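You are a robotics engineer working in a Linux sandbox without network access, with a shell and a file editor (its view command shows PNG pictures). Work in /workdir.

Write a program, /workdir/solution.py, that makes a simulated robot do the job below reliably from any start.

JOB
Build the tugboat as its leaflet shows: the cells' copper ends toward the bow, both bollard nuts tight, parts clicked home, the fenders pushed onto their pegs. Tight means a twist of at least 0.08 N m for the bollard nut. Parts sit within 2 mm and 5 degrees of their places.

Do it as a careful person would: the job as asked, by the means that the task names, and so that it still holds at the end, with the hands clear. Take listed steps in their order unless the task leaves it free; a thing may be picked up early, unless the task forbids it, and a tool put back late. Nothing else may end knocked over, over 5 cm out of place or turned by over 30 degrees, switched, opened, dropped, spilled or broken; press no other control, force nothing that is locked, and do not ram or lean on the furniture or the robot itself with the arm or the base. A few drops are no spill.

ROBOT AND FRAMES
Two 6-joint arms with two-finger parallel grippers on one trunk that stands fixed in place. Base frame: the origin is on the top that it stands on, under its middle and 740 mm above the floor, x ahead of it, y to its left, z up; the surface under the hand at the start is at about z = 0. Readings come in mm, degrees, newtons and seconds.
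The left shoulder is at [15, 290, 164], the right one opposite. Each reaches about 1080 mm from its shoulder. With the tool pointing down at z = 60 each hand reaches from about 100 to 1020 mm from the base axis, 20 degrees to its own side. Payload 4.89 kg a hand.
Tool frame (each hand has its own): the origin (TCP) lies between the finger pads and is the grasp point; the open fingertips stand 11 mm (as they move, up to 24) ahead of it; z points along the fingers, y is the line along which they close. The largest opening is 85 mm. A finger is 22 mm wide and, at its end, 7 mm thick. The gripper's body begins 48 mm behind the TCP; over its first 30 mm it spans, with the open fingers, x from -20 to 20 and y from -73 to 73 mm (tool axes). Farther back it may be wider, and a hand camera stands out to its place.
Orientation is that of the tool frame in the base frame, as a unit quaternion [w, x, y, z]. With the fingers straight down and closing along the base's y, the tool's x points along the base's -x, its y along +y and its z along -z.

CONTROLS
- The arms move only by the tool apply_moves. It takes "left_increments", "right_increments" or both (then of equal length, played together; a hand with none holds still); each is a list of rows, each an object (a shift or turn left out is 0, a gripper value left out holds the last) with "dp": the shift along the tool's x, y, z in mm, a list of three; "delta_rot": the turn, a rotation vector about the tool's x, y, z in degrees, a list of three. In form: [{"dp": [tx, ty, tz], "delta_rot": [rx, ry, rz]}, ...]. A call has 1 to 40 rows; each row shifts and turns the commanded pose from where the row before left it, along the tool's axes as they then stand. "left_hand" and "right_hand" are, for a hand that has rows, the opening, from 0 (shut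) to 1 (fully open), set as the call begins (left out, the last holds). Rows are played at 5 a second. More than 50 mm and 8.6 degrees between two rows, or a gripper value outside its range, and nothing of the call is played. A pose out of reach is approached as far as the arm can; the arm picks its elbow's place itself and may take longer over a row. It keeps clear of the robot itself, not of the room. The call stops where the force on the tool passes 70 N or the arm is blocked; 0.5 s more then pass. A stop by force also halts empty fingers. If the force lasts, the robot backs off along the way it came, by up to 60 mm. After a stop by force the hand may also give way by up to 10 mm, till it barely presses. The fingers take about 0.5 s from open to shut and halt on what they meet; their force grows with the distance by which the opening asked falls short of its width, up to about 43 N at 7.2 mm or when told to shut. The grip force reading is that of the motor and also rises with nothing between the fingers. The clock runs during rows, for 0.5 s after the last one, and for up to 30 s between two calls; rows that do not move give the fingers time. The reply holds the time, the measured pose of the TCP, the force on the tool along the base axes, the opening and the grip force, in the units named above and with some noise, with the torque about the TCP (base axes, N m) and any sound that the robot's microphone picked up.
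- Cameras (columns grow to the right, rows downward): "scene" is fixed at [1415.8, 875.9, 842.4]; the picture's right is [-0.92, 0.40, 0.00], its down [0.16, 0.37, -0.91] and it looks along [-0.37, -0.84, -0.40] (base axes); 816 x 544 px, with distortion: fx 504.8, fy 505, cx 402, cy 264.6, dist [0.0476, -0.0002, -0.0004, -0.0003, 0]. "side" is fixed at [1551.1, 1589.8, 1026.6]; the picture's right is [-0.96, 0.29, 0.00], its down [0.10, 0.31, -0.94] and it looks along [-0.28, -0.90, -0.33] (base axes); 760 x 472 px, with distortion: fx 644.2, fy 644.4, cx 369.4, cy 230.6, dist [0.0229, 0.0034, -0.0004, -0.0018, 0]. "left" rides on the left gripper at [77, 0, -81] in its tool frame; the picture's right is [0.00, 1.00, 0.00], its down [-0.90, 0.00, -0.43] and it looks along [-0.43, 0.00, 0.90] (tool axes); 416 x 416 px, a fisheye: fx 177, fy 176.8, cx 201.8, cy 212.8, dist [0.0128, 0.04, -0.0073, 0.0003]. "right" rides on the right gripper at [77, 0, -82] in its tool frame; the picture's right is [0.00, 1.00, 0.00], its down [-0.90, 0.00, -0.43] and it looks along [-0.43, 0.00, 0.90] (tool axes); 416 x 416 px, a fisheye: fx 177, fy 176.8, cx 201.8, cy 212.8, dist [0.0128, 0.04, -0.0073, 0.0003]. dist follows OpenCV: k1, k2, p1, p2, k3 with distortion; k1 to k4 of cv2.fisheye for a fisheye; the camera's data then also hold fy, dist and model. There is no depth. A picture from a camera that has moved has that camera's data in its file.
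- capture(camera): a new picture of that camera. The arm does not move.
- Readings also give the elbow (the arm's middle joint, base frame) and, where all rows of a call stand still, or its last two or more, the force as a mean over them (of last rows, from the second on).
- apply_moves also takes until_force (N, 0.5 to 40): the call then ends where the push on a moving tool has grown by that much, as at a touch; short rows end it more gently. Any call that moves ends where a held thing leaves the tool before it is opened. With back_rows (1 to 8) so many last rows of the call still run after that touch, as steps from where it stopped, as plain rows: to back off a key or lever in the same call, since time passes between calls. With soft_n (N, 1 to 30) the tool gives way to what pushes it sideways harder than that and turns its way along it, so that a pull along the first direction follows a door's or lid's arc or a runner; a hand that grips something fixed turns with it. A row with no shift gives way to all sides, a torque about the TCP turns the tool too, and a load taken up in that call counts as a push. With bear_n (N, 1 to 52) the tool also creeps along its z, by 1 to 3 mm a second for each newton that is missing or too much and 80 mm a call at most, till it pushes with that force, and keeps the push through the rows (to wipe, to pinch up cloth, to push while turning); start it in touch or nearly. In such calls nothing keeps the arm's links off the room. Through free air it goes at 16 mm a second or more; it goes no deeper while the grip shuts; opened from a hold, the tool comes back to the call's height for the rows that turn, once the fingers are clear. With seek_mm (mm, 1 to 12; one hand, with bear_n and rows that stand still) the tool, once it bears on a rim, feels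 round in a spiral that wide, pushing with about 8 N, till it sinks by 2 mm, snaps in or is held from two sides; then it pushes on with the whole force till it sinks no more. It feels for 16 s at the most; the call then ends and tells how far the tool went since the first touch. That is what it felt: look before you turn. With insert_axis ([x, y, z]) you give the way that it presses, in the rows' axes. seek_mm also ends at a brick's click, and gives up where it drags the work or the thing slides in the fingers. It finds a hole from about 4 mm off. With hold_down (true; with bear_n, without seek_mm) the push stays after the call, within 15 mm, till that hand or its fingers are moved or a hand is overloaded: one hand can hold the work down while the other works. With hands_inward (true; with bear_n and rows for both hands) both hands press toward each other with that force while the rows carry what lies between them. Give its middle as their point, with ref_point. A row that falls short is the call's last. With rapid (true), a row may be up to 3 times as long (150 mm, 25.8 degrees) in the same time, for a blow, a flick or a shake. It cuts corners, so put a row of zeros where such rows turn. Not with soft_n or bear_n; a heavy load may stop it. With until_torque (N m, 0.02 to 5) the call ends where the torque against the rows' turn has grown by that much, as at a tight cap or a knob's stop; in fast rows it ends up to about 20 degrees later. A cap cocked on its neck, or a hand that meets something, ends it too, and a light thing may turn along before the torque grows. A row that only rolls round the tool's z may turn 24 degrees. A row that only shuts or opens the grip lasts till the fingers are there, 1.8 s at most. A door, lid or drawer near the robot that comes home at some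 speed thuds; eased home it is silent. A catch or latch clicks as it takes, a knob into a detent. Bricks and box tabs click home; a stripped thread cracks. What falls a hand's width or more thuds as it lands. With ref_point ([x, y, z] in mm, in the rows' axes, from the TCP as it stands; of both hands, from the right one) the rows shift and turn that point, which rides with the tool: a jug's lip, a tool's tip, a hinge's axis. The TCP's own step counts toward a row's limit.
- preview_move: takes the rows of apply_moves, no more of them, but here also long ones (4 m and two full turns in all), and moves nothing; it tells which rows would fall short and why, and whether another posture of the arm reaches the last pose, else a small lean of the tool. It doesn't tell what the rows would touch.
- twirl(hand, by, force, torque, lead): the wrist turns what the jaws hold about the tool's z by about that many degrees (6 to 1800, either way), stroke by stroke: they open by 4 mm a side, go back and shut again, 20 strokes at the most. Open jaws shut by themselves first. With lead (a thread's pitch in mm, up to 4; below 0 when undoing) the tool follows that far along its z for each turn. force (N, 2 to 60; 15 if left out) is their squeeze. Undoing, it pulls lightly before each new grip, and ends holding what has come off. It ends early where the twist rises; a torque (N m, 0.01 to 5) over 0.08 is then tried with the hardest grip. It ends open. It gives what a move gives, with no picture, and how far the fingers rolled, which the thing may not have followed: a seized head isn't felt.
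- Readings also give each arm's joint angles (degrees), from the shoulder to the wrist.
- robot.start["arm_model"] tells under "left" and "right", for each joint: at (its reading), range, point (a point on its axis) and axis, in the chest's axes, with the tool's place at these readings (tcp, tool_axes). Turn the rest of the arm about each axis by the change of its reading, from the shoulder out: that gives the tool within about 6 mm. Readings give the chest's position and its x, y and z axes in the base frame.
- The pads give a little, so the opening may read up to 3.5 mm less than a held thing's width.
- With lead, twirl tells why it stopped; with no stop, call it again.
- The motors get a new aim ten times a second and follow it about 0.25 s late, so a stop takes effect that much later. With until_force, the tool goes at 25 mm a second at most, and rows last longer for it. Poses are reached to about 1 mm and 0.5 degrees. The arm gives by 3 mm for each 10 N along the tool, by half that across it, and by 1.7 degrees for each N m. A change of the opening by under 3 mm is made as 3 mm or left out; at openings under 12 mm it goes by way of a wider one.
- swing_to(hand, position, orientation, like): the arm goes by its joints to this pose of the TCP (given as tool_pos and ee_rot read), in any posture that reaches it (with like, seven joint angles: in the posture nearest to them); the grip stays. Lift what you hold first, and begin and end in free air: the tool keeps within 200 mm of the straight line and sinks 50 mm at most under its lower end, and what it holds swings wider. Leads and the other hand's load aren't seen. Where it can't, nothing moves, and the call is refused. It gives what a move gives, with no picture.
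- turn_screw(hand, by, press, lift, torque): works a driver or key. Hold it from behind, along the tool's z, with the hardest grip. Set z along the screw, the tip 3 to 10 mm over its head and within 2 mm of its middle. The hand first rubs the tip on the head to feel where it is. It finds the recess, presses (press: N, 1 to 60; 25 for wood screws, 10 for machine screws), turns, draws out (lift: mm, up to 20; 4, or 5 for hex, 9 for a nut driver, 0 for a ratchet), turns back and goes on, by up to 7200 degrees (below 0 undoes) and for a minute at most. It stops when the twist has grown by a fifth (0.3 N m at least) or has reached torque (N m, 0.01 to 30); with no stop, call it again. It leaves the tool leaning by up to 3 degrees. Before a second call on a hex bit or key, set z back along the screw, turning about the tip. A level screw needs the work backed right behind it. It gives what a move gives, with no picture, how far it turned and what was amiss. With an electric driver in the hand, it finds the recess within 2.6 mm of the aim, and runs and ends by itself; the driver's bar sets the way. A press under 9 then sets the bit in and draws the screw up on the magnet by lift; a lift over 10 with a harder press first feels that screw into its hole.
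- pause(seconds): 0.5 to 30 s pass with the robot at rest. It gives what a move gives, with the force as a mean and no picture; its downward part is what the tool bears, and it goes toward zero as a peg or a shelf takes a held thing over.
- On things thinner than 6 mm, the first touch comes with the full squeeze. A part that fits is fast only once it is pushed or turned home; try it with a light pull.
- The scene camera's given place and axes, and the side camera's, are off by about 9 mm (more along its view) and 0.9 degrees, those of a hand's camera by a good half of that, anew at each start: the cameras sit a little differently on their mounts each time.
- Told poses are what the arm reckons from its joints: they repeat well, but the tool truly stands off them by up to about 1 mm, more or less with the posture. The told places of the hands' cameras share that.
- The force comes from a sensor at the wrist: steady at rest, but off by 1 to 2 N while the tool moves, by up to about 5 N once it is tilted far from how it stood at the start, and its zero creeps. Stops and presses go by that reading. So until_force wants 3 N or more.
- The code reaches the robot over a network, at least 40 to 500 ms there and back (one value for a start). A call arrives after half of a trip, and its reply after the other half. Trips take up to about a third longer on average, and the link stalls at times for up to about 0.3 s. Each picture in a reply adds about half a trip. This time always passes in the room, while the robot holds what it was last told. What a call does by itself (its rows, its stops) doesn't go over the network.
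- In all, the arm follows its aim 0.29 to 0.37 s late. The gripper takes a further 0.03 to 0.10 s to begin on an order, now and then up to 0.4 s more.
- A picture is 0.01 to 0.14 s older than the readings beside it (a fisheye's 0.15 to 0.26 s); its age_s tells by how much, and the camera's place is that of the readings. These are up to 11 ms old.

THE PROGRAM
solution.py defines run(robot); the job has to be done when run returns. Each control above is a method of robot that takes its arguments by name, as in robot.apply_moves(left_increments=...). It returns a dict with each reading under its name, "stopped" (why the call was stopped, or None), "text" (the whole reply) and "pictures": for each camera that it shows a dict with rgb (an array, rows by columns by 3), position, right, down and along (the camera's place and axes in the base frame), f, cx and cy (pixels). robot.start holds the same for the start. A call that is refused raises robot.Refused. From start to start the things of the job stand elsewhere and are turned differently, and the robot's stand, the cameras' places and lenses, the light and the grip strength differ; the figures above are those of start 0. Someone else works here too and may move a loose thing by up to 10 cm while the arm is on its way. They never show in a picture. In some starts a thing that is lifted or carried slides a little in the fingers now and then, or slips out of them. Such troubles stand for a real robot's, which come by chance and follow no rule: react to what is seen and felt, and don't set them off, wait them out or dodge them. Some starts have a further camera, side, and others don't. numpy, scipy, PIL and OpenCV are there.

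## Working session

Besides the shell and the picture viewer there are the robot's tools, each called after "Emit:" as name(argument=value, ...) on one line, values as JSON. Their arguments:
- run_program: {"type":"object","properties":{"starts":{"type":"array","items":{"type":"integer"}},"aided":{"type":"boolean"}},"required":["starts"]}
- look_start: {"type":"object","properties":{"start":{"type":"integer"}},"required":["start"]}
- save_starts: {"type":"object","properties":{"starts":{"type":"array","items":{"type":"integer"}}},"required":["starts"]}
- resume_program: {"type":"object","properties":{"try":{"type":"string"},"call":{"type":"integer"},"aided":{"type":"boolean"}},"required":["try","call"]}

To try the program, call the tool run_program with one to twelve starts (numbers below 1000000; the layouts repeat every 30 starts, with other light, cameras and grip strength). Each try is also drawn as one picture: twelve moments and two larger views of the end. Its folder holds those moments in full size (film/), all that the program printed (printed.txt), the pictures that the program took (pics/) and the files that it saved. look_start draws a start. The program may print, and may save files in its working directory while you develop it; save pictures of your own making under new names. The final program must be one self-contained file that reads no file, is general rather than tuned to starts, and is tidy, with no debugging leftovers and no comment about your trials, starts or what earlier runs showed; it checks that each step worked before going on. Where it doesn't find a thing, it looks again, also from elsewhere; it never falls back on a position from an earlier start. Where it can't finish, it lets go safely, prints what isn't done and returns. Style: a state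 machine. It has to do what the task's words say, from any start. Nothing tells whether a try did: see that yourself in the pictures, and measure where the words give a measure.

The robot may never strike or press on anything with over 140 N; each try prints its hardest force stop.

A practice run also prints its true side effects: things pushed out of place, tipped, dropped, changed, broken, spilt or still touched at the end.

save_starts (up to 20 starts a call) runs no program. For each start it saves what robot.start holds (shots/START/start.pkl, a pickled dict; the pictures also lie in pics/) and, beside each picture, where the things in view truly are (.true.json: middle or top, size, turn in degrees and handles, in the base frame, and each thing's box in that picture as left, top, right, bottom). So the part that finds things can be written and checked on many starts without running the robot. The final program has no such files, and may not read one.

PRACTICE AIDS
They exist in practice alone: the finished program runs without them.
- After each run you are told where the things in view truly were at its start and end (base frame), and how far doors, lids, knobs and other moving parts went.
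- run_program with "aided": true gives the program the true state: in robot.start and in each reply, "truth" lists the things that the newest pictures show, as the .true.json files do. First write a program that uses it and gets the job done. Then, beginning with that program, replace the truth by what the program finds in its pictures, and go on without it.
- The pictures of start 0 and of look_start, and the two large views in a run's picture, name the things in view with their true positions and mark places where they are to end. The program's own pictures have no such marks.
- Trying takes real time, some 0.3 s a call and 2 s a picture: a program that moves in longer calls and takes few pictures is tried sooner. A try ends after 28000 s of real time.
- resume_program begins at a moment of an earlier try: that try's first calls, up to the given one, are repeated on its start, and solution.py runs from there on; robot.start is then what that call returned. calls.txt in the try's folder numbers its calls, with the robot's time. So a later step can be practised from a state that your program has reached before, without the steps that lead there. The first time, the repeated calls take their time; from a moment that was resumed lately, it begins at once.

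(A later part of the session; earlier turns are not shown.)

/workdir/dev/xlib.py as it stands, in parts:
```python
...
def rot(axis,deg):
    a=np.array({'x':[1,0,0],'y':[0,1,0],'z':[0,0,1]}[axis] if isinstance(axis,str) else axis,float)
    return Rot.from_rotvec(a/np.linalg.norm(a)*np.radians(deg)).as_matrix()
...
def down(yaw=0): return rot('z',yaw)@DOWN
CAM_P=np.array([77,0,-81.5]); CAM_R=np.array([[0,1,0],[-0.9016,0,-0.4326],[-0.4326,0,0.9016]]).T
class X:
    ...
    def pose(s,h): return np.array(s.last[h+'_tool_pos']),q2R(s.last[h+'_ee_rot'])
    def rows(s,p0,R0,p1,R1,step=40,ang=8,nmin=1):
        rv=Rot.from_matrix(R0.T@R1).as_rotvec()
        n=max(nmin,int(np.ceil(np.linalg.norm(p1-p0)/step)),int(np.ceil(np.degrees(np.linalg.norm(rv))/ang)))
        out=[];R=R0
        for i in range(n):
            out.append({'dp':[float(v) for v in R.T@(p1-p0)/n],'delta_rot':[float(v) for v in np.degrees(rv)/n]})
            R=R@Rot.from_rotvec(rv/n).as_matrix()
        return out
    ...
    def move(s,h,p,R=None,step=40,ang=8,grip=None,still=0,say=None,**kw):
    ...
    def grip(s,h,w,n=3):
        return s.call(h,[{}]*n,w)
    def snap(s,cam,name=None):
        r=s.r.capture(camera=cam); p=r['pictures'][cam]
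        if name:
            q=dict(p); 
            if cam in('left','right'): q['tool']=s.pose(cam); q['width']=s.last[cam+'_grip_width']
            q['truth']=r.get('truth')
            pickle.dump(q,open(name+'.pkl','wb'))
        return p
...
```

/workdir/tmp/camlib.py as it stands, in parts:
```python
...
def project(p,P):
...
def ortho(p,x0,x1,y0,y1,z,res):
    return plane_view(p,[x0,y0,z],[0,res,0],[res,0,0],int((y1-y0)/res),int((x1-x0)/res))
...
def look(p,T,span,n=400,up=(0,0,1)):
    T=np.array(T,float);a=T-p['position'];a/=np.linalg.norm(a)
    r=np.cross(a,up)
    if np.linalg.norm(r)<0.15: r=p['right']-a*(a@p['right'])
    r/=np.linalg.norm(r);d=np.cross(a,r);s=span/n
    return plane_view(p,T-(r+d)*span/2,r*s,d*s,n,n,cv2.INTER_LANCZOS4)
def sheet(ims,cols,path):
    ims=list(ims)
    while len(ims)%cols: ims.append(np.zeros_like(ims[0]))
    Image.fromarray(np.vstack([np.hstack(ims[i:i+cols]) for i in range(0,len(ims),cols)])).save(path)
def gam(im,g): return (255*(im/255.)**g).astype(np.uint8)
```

View /workdir/tmp/a.png

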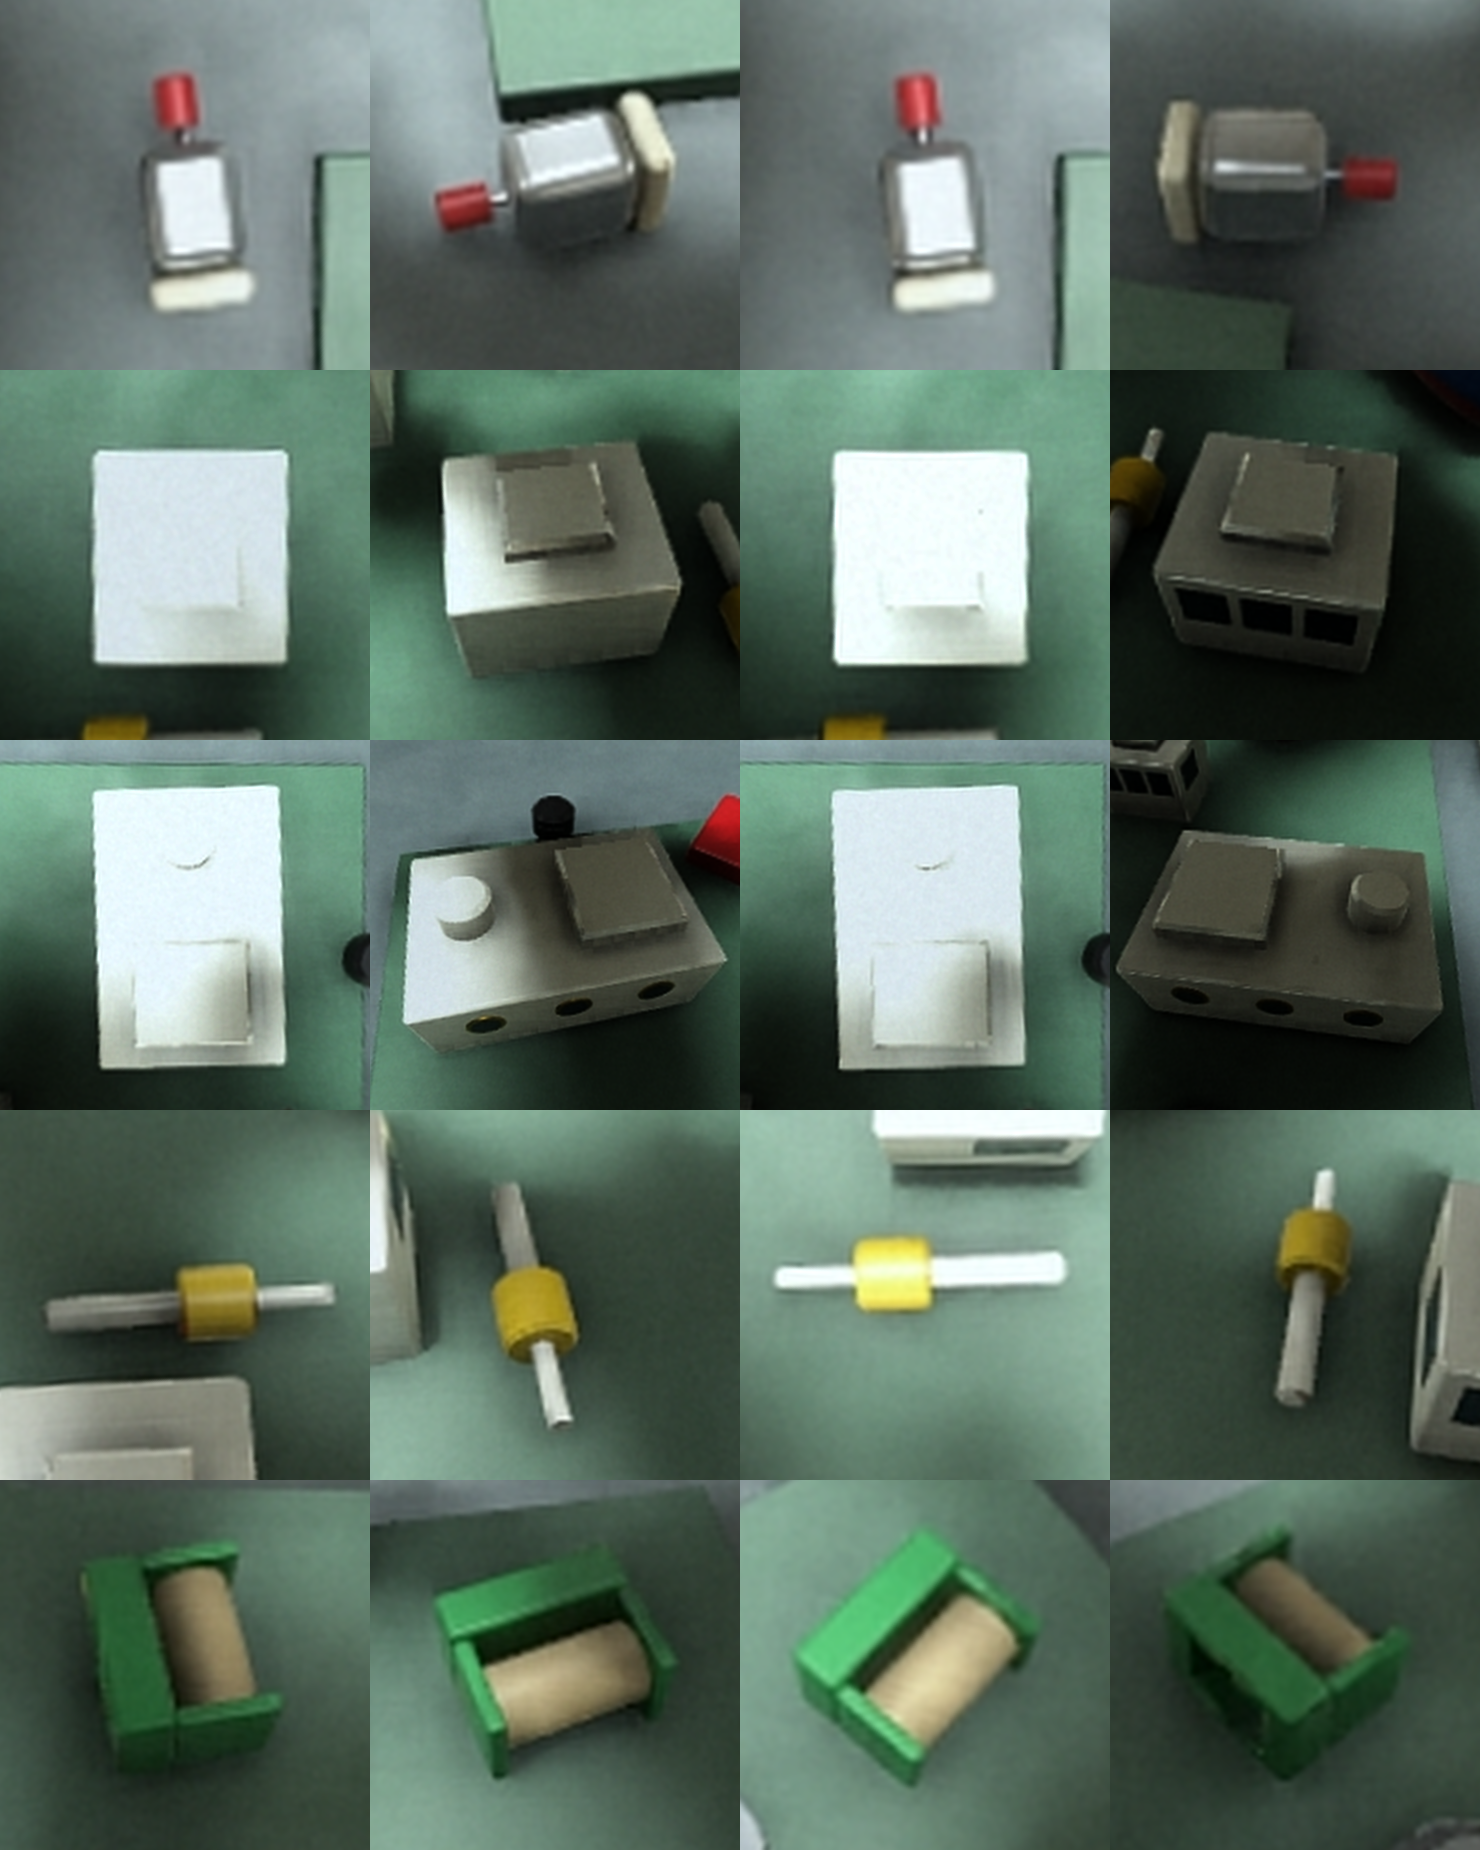

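View /workdir/tmp/b.png

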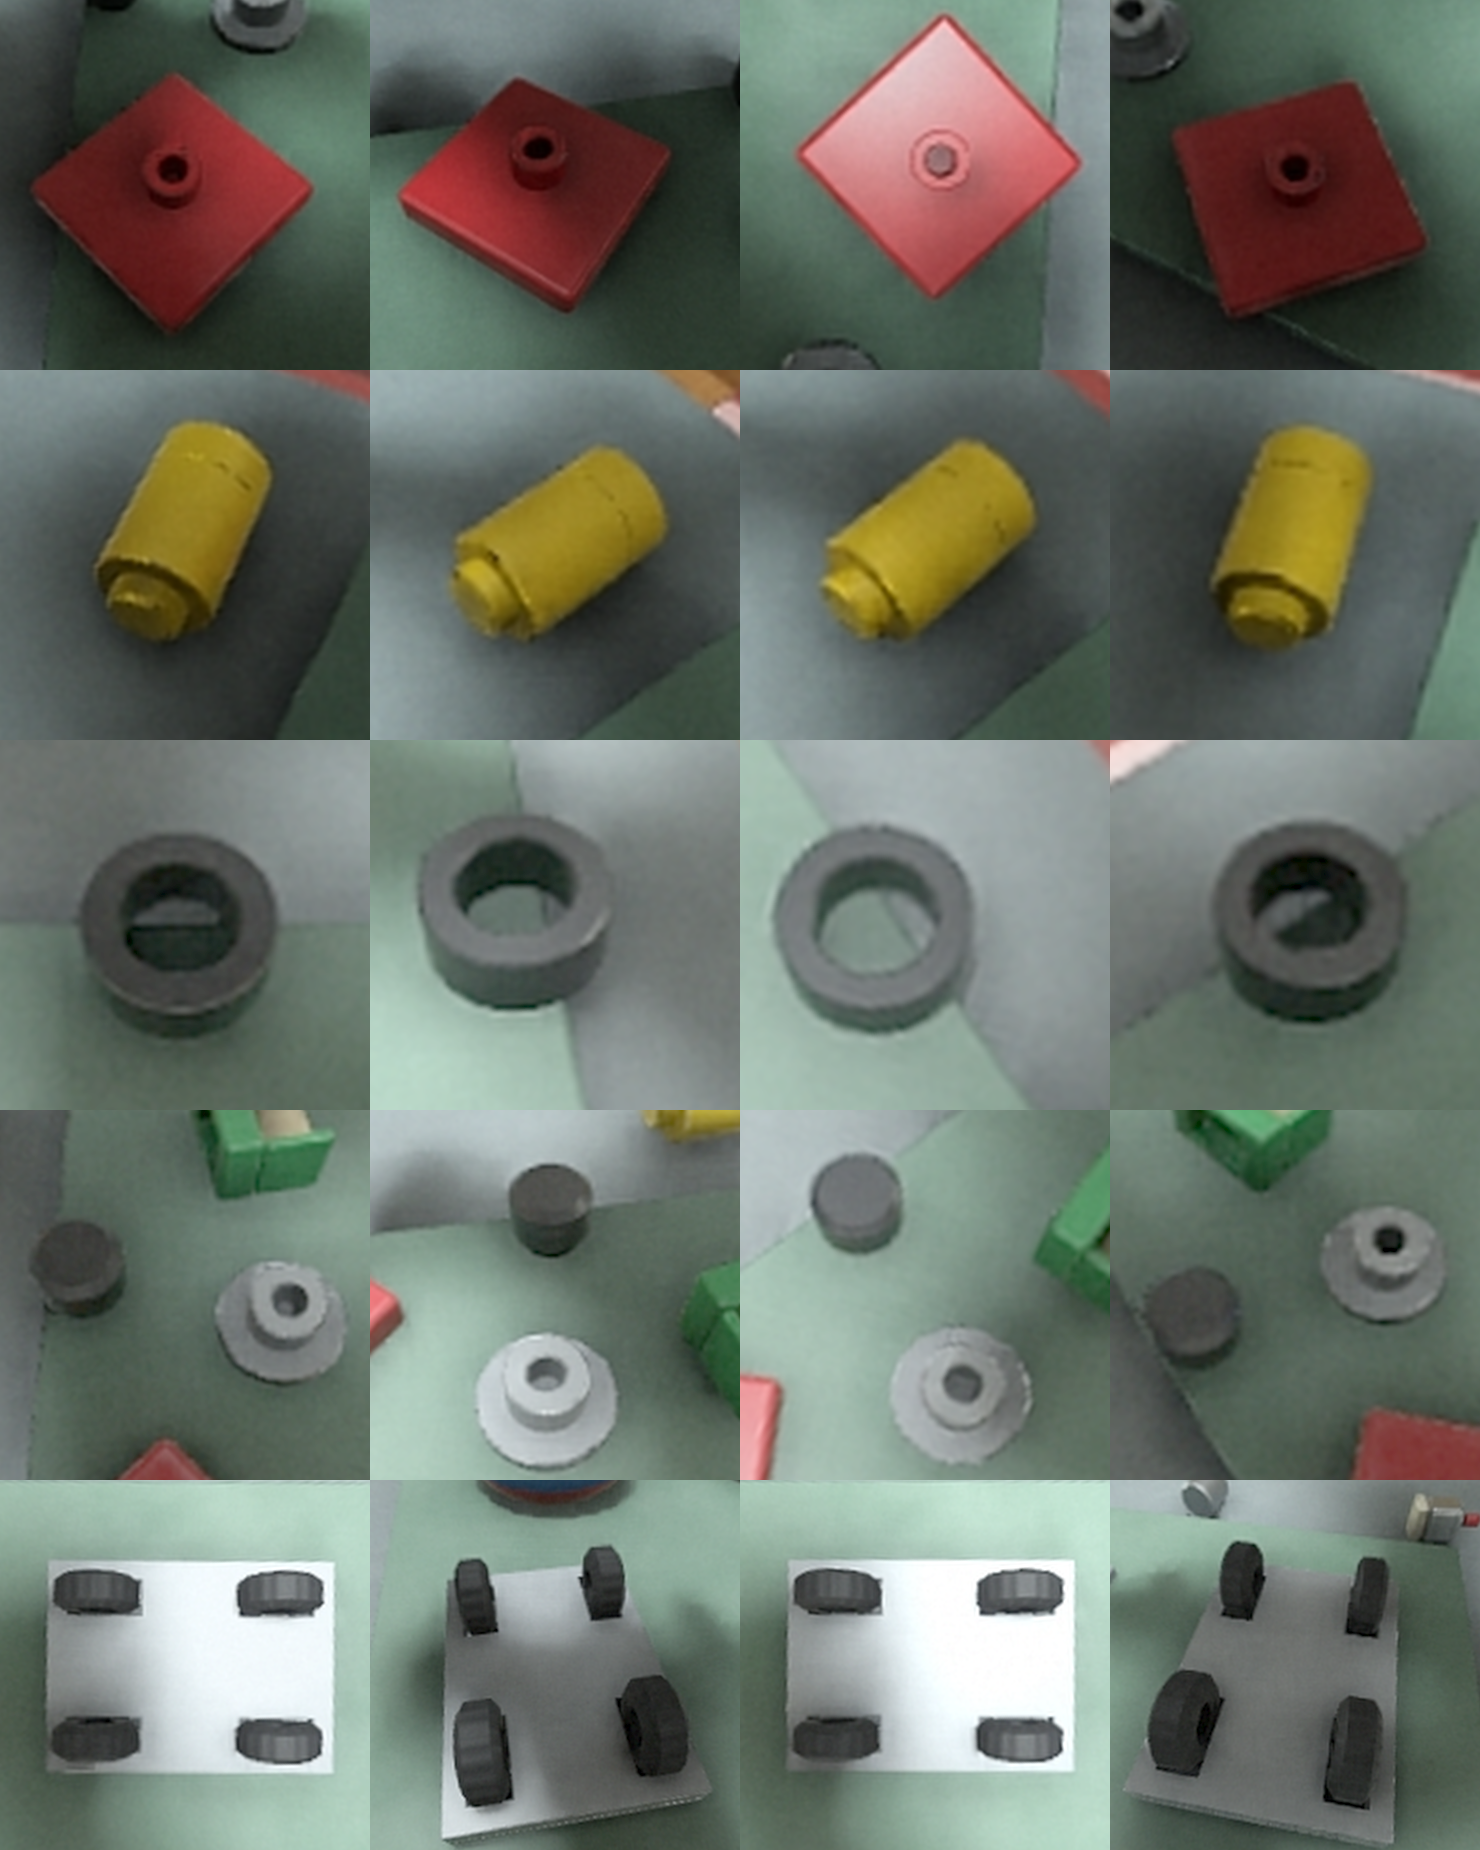

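```bash
cd /workdir; cat > tmp/a.py <<'E'
import sys; sys.path.insert(0,'tmp')
from camlib import *
import pickle,glob
def L(n): return [pickle.load(open(f,'rb')) for f in sorted(glob.glob(f'runs/004_start13/{n}_*.pkl'))]
ims=[]
D=L('deck')
ims+=[gam(look(p,[610,-70,25],150,370),1.2) for p in D[:4]]
ims+=[gam(look(p,[610,50,25],150,370),1.2) for p in D[4:]]
for n,T,sp,g in (('cell',[636,-280,16],110,1),('cradle',[570,-260,12],90,1)):
    ims+=[gam(look(p,T,sp,370),g) for p in L(n)]
ims+=[gam(look(L('cradle')[0],[584,-176,20],50,370),1),gam(look(L('cradle')[1],[508,-353,10],50,370),1),gam(look(D[3],[510,0,25],150,370),0.8),gam(look(D[5],[510,0,25],150,370),0.8)]
sheet(ims,4,'tmp/a.png')
E
python3 tmp/a.py
```

```text
(no output)
```

View /workdir/tmp/a.png

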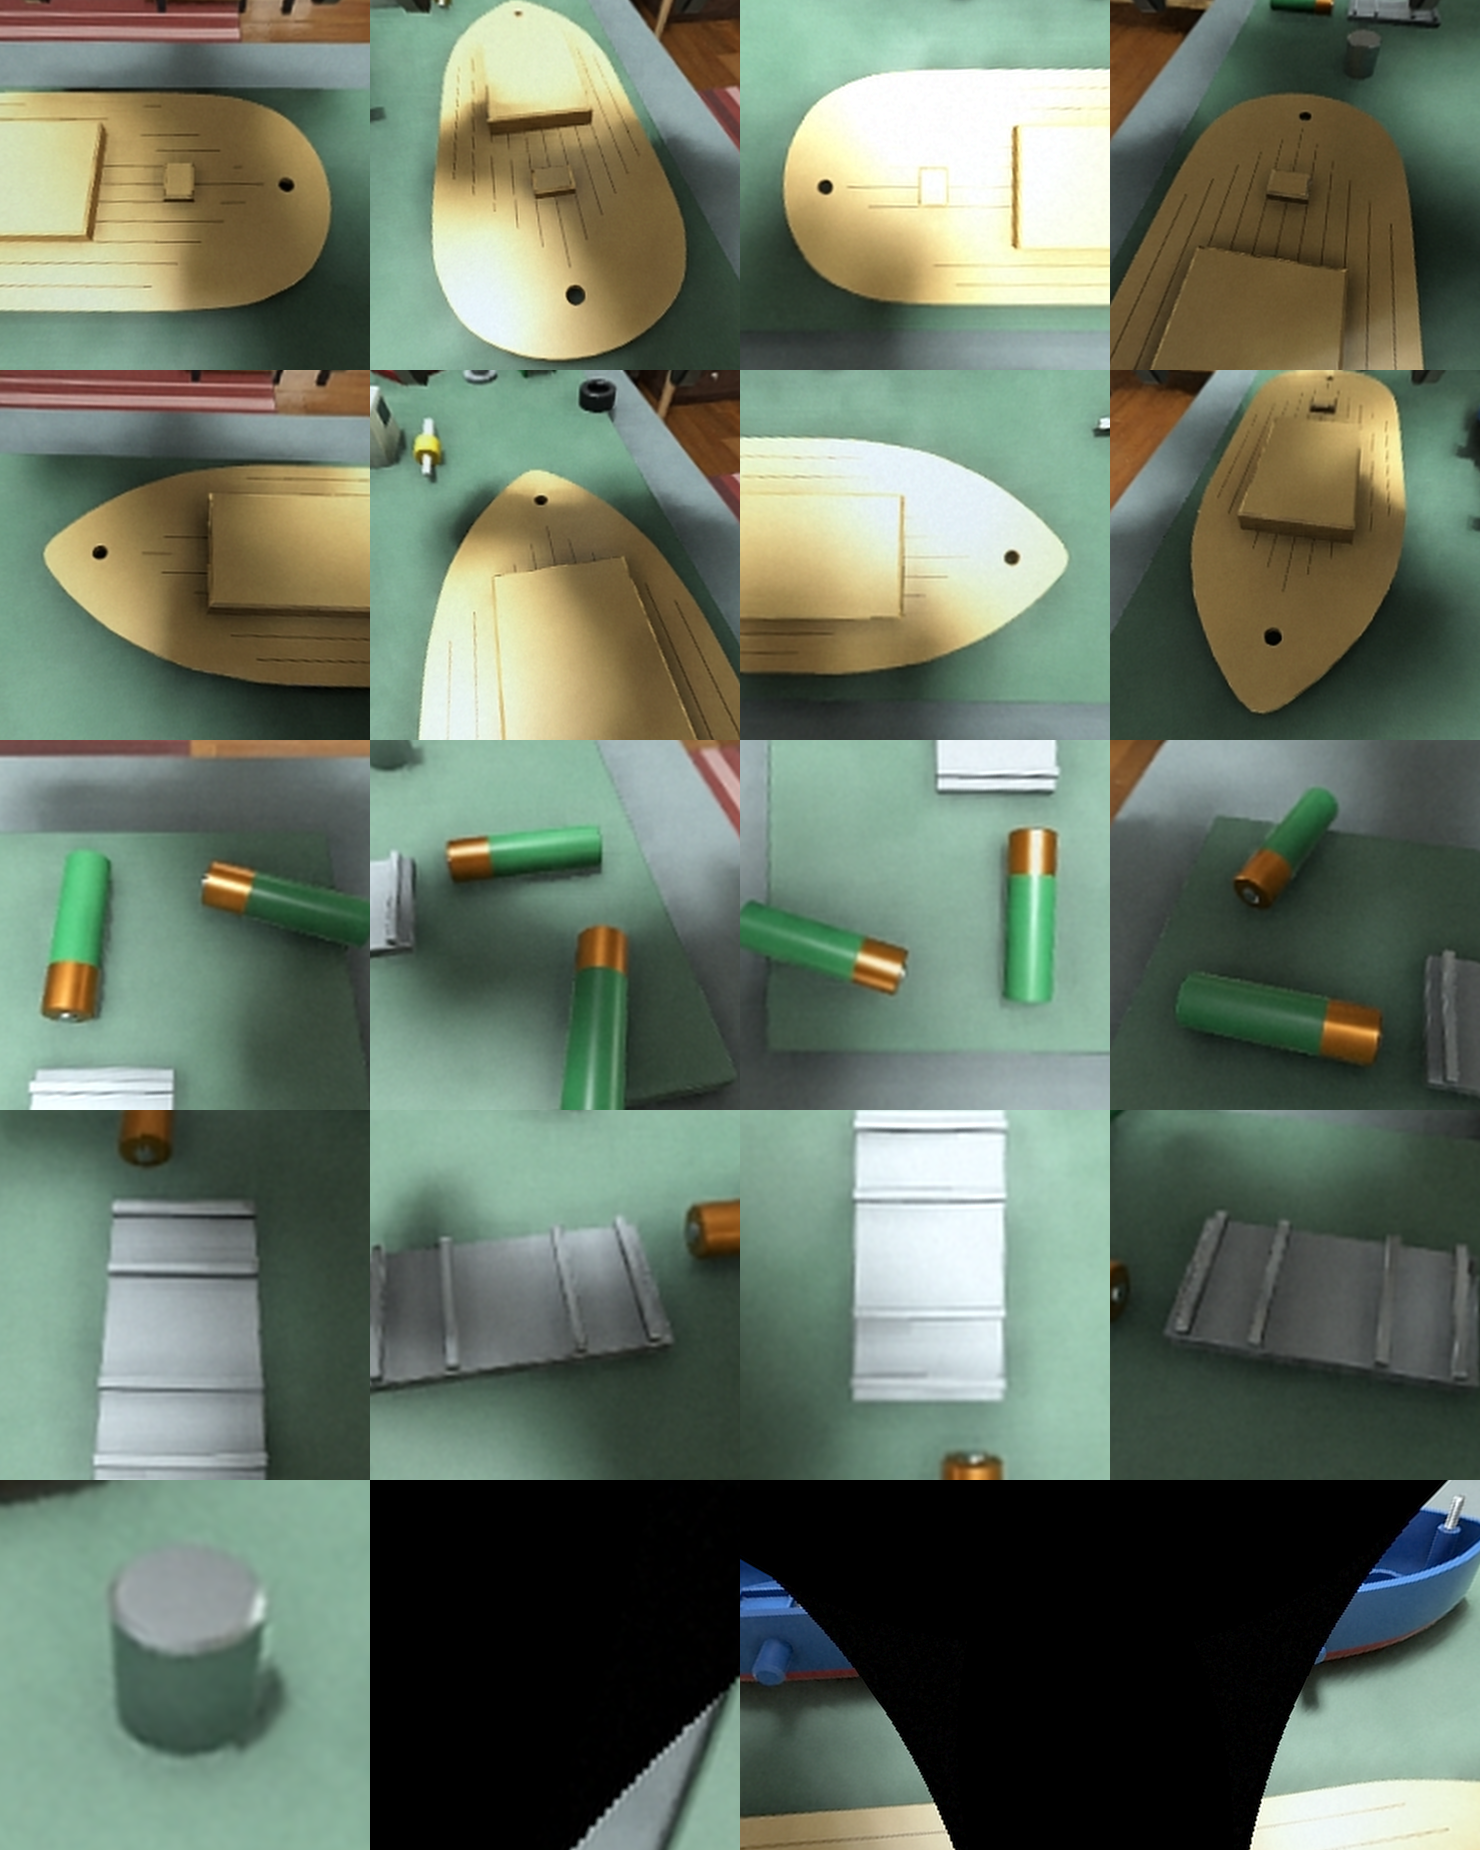

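```bash
cd /workdir
cat > tmp/a.py <<'E'
import sys; sys.path.insert(0,'tmp')
from camlib import *
import pickle,glob
F=sorted(glob.glob('runs/004_start13/hull_*.pkl'))
P=[pickle.load(open(f,'rb')) for f in F]
sheet([ortho(p,420,500,-60,20,22,0.4) for p in P],7,'tmp/a.png')
for p in P[:6]:
    t,R=p['tool']; print(R.T@(p['position']-t), np.round(R.T@np.stack([p['right'],p['down'],p['along']],1),4).ravel())
E
python3 tmp/a.py
```

```text
[ 76.7  -0.2 -82. ] [-4.000e-04 -9.020e-01 -4.318e-01  1.000e+00 -4.000e-04 -3.000e-04
  0.000e+00 -4.318e-01  9.020e-01]
[ 76.23524773  -0.26475227 -82.4522705 ] [ 2.000e-04 -9.026e-01 -4.306e-01  1.000e+00 -6.000e-04  1.500e-03
 -1.600e-03 -4.306e-01  9.026e-01]
[ 76.79482977  -0.47011349 -82.24325574] [-5.000e-04 -9.023e-01 -4.310e-01  1.000e+00 -7.000e-04  1.000e-04
 -4.000e-04 -4.310e-01  9.023e-01]
[ 76.63564656  -0.2        -82.25343565] [-8.000e-04 -9.024e-01 -4.308e-01  1.000e+00 -9.000e-04  2.000e-04
 -6.000e-04 -4.308e-01  9.024e-01]
[ 76.40381324  -0.35778423 -82.38713075] [ 7.000e-04 -9.028e-01 -4.301e-01  1.000e+00  1.000e-03 -5.000e-04
  8.000e-04 -4.301e-01  9.029e-01]
[ 76.89468792  -0.14364312 -82.0877356 ] [ 4.000e-04 -9.027e-01 -4.302e-01  1.000e+00  1.000e-03 -1.200e-03
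  1.500e-03 -4.301e-01  9.027e-01]
```

View /workdir/tmp/a.png

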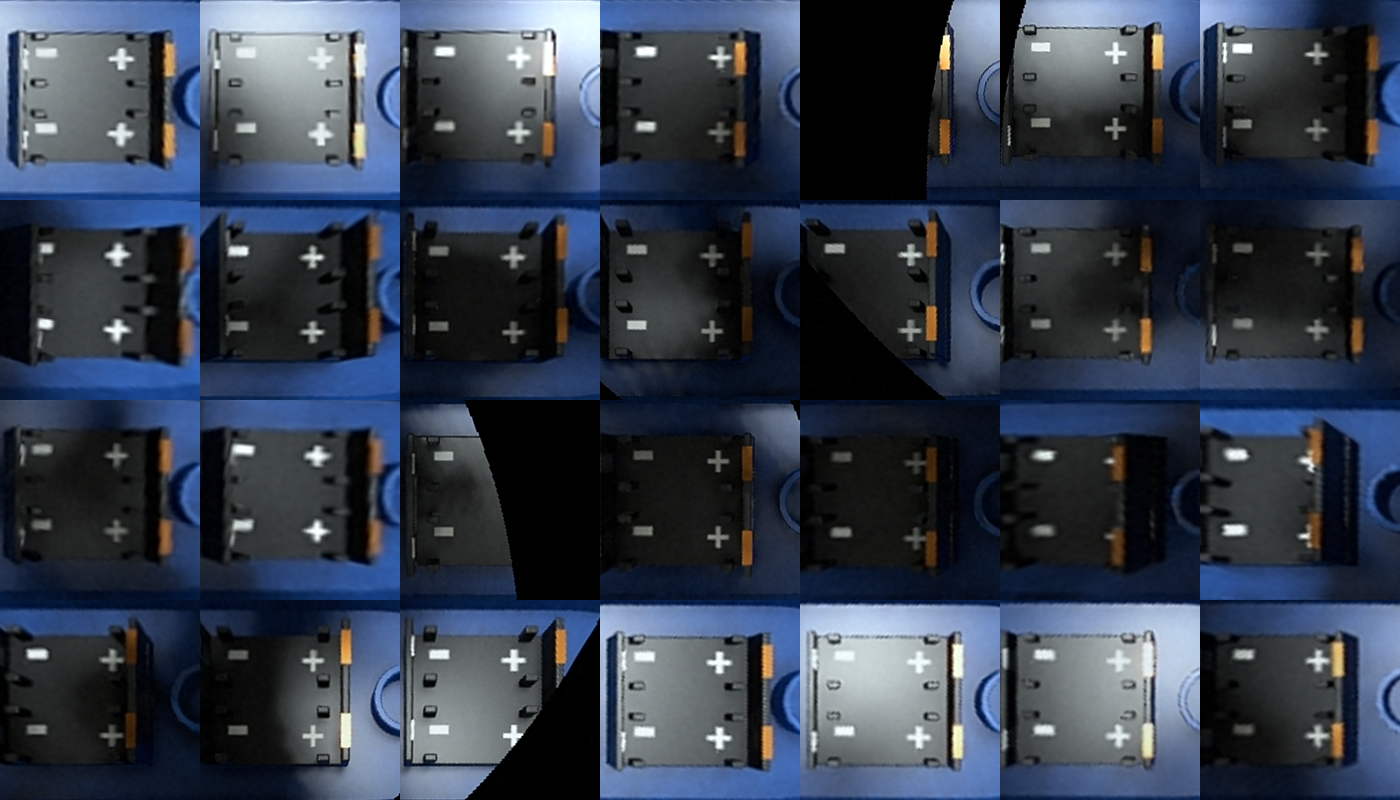

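```bash
cd /workdir; cat >> tmp/camlib.py <<'E'
from scipy.spatial.transform import Rotation as Rot
def corr(p,m):
    q=dict(p);Rc=np.stack([p['right'],p['down'],p['along']],1)
    q['position']=p['position']+Rc@m[:3]
    R=Rc@Rot.from_rotvec(np.radians(m[3:6])).as_matrix()
    q['right'],q['down'],q['along']=R.T
    return q
E
cat > tmp/cal13.py <<'E'
import sys; sys.path.insert(0,'tmp')
from camlib import *
import pickle,glob
from scipy.optimize import least_squares
F=sorted(glob.glob('runs/004_start13/hull_*.pkl'))
P=[pickle.load(open(f,'rb')) for f in F]
res=0.2
def tpl(kind):
    t=np.zeros((61,61),np.float32)
    if kind=='+': t[26:35,8:53]=1;t[8:53,26:35]=1
    else: t[21:40,10:51]=1
    return cv2.GaussianBlur(t,(0,0),3)
X0=np.array([[443,-12,22],[473,-12,22],[442,-42,22],[472,-42,22.]])
obs=[]
for i,p in enumerate(P):
    for j,X in enumerate(X0):
        o=ortho(p,X[0]-11,X[0]+11,X[1]-11,X[1]+11,22,res).min(2).astype(np.float32)
        s=cv2.matchTemplate(o,tpl('+' if j<2 else '-'),cv2.TM_CCOEFF_NORMED)
        _,v,_,(a,b)=cv2.minMaxLoc(s)
        if v>0.85: obs.append((i,j,project(p,[X[0]-11+(b+30)*res,X[1]-11+(a+30)*res,22])))
print(len(obs))
def f(z):
    m=z[:6];X=z[6:].reshape(-1,3)
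    return np.concatenate([project(corr(P[i],m),X[j])-uv for i,j,uv in obs])
r=least_squares(f,np.r_[np.zeros(6),X0.ravel()],loss='soft_l1',f_scale=0.5)
print(np.round(r.x[:6],2));print(np.round(r.x[6:].reshape(-1,3),2));e=r.fun.reshape(-1,2);print(np.sqrt((e**2).mean()))
print(np.sqrt(np.diag(np.linalg.inv(r.jac.T@r.jac)))[:9]*0.3)
for i in range(28):
    k=[n for n,o in enumerate(obs) if o[0]==i]
    if k: print(i,len(k),np.round(e[k].mean(0),2),np.round(e[k].std(0),2))
np.save('tmp/m13.npy',r.x[:6])
E
python3 tmp/cal13.py
```

```text
95
[-0.88 -0.79  0.43 -0.24 -0.14 -0.39]
[[443.18 -13.87  22.19]
 [473.12 -13.84  22.21]
 [440.88 -43.53  22.15]
 [470.81 -43.47  22.22]]
0.2688343366370387
[0.16276758 0.28070384 0.10965407 0.07832424 0.05388175 0.04678165
 0.06513455 0.06331708 0.21847322]
0 4 [0.13 0.02] [0.07 0.11]
1 3 [-0.36 -0.28] [0.16 0.05]
2 4 [0.17 0.11] [0.05 0.06]
3 4 [-0.26 -0.12] [0.12 0.03]
5 3 [-0.59  0.56] [0.22 0.06]
6 4 [0.1  0.06] [0.04 0.08]
7 3 [-0.02 -0.26] [0.15 0.41]
8 4 [-0.12  0.04] [0.19 0.08]
9 4 [0.49 0.09] [0.06 0.06]
10 4 [-0.05  0.03] [0.04 0.11]
11 3 [ 0.05 -0.09] [0.01 0.09]
12 4 [0.41 0.11] [0.05 0.07]
13 4 [-0.1  -0.43] [0.17 0.07]
14 4 [0.2  0.15] [0.13 0.12]
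15 4 [0.08 0.02] [0.04 0.05]
16 2 [0.14 0.28] [0.11 0.14]
17 4 [0.2  0.32] [0.02 0.11]
18 4 [-0.54 -0.53] [0.03 0.06]
19 2 [-0.01  0.12] [0.01 0.02]
20 2 [-0.17 -0.06] [0.09 0.03]
21 4 [ 0.03 -0.23] [0.08 0.08]
22 4 [-0.24 -0.17] [0.08 0.06]
23 2 [ 0.17 -0.45] [0.03 0.01]
24 4 [ 0.01 -0.23] [0.07 0.09]
25 3 [-0.06  0.13] [0.05 0.06]
26 4 [-0.02  0.47] [0.03 0.06]
27 4 [-0.02  0.14] [0.09 0.05]
```

```bash
cd /workdir; cat > dev/e3.py <<'E'
def run(robot):
    x=X(robot)
    d=[t for t in robot.start['truth'] if t['name']=='tugboat deck'][0]['centre']
    H=np.array([d[0]-152,d[1],0])
    def both(pl,Rl,pr,Rr,**kw):
        a=x.rows(*x.pose('left'),pl,Rl,45); b=x.rows(*x.pose('right'),pr,Rr,45); n=max(len(a),len(b))
        a=x.rows(*x.pose('left'),pl,Rl,45,nmin=n); b=x.rows(*x.pose('right'),pr,Rr,45,nmin=n)
        x.last=robot.apply_moves(left_increments=a+[{}],right_increments=b+[{}],**kw)
        if x.last['stopped']: print(x.last['stopped'])
    k=0
    for cx,cy in((-40,190),(-40,320),(60,320),(160,320),(160,190),(60,190)):
        both(H+[cx+77,cy,150],down(0),H+[cx+77,-cy,150],down(0))
        x.snap('left',f'sl{k}');x.snap('right',f'sr{k}');k+=1
    for h,o,sg in(('right','left',-1),('left','right',1)):
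        k=0
        for cam,yaw,tilt in(((10,60,180),0,0),((90,0,180),0,-15),((-10,-50,180),0,0),((0,90,140),-80*sg,25),((60,0,200),-140*sg,0),((0,-70,180),70*sg,0),((150,0,230),0,0)):
            R=down(yaw)@rot('y',-tilt); p=H+np.array(cam)*[1,sg,1]-R@CAM_P
            if k==0:
                po=H+[100,-sg*400,220]
                both(*((p,R,po,down(0)) if h=='left' else (po,down(0),p,R)))
            else:
                if k==5: x.move(h,(p+x.pose(h)[0])/2,down(-40*sg))
                x.move(h,p,R,still=1,step=45)
            x.snap(h,f'c{h[0]}{k}');k+=1
    for h in('left','right'):
        for w in(60,40,20,0):
            x.grip(h,w,4); x.snap(h,f'g{h[0]}{w}')
E
cat dev/xlib.py dev/e3.py > solution.py
```

```text
(no output)
```

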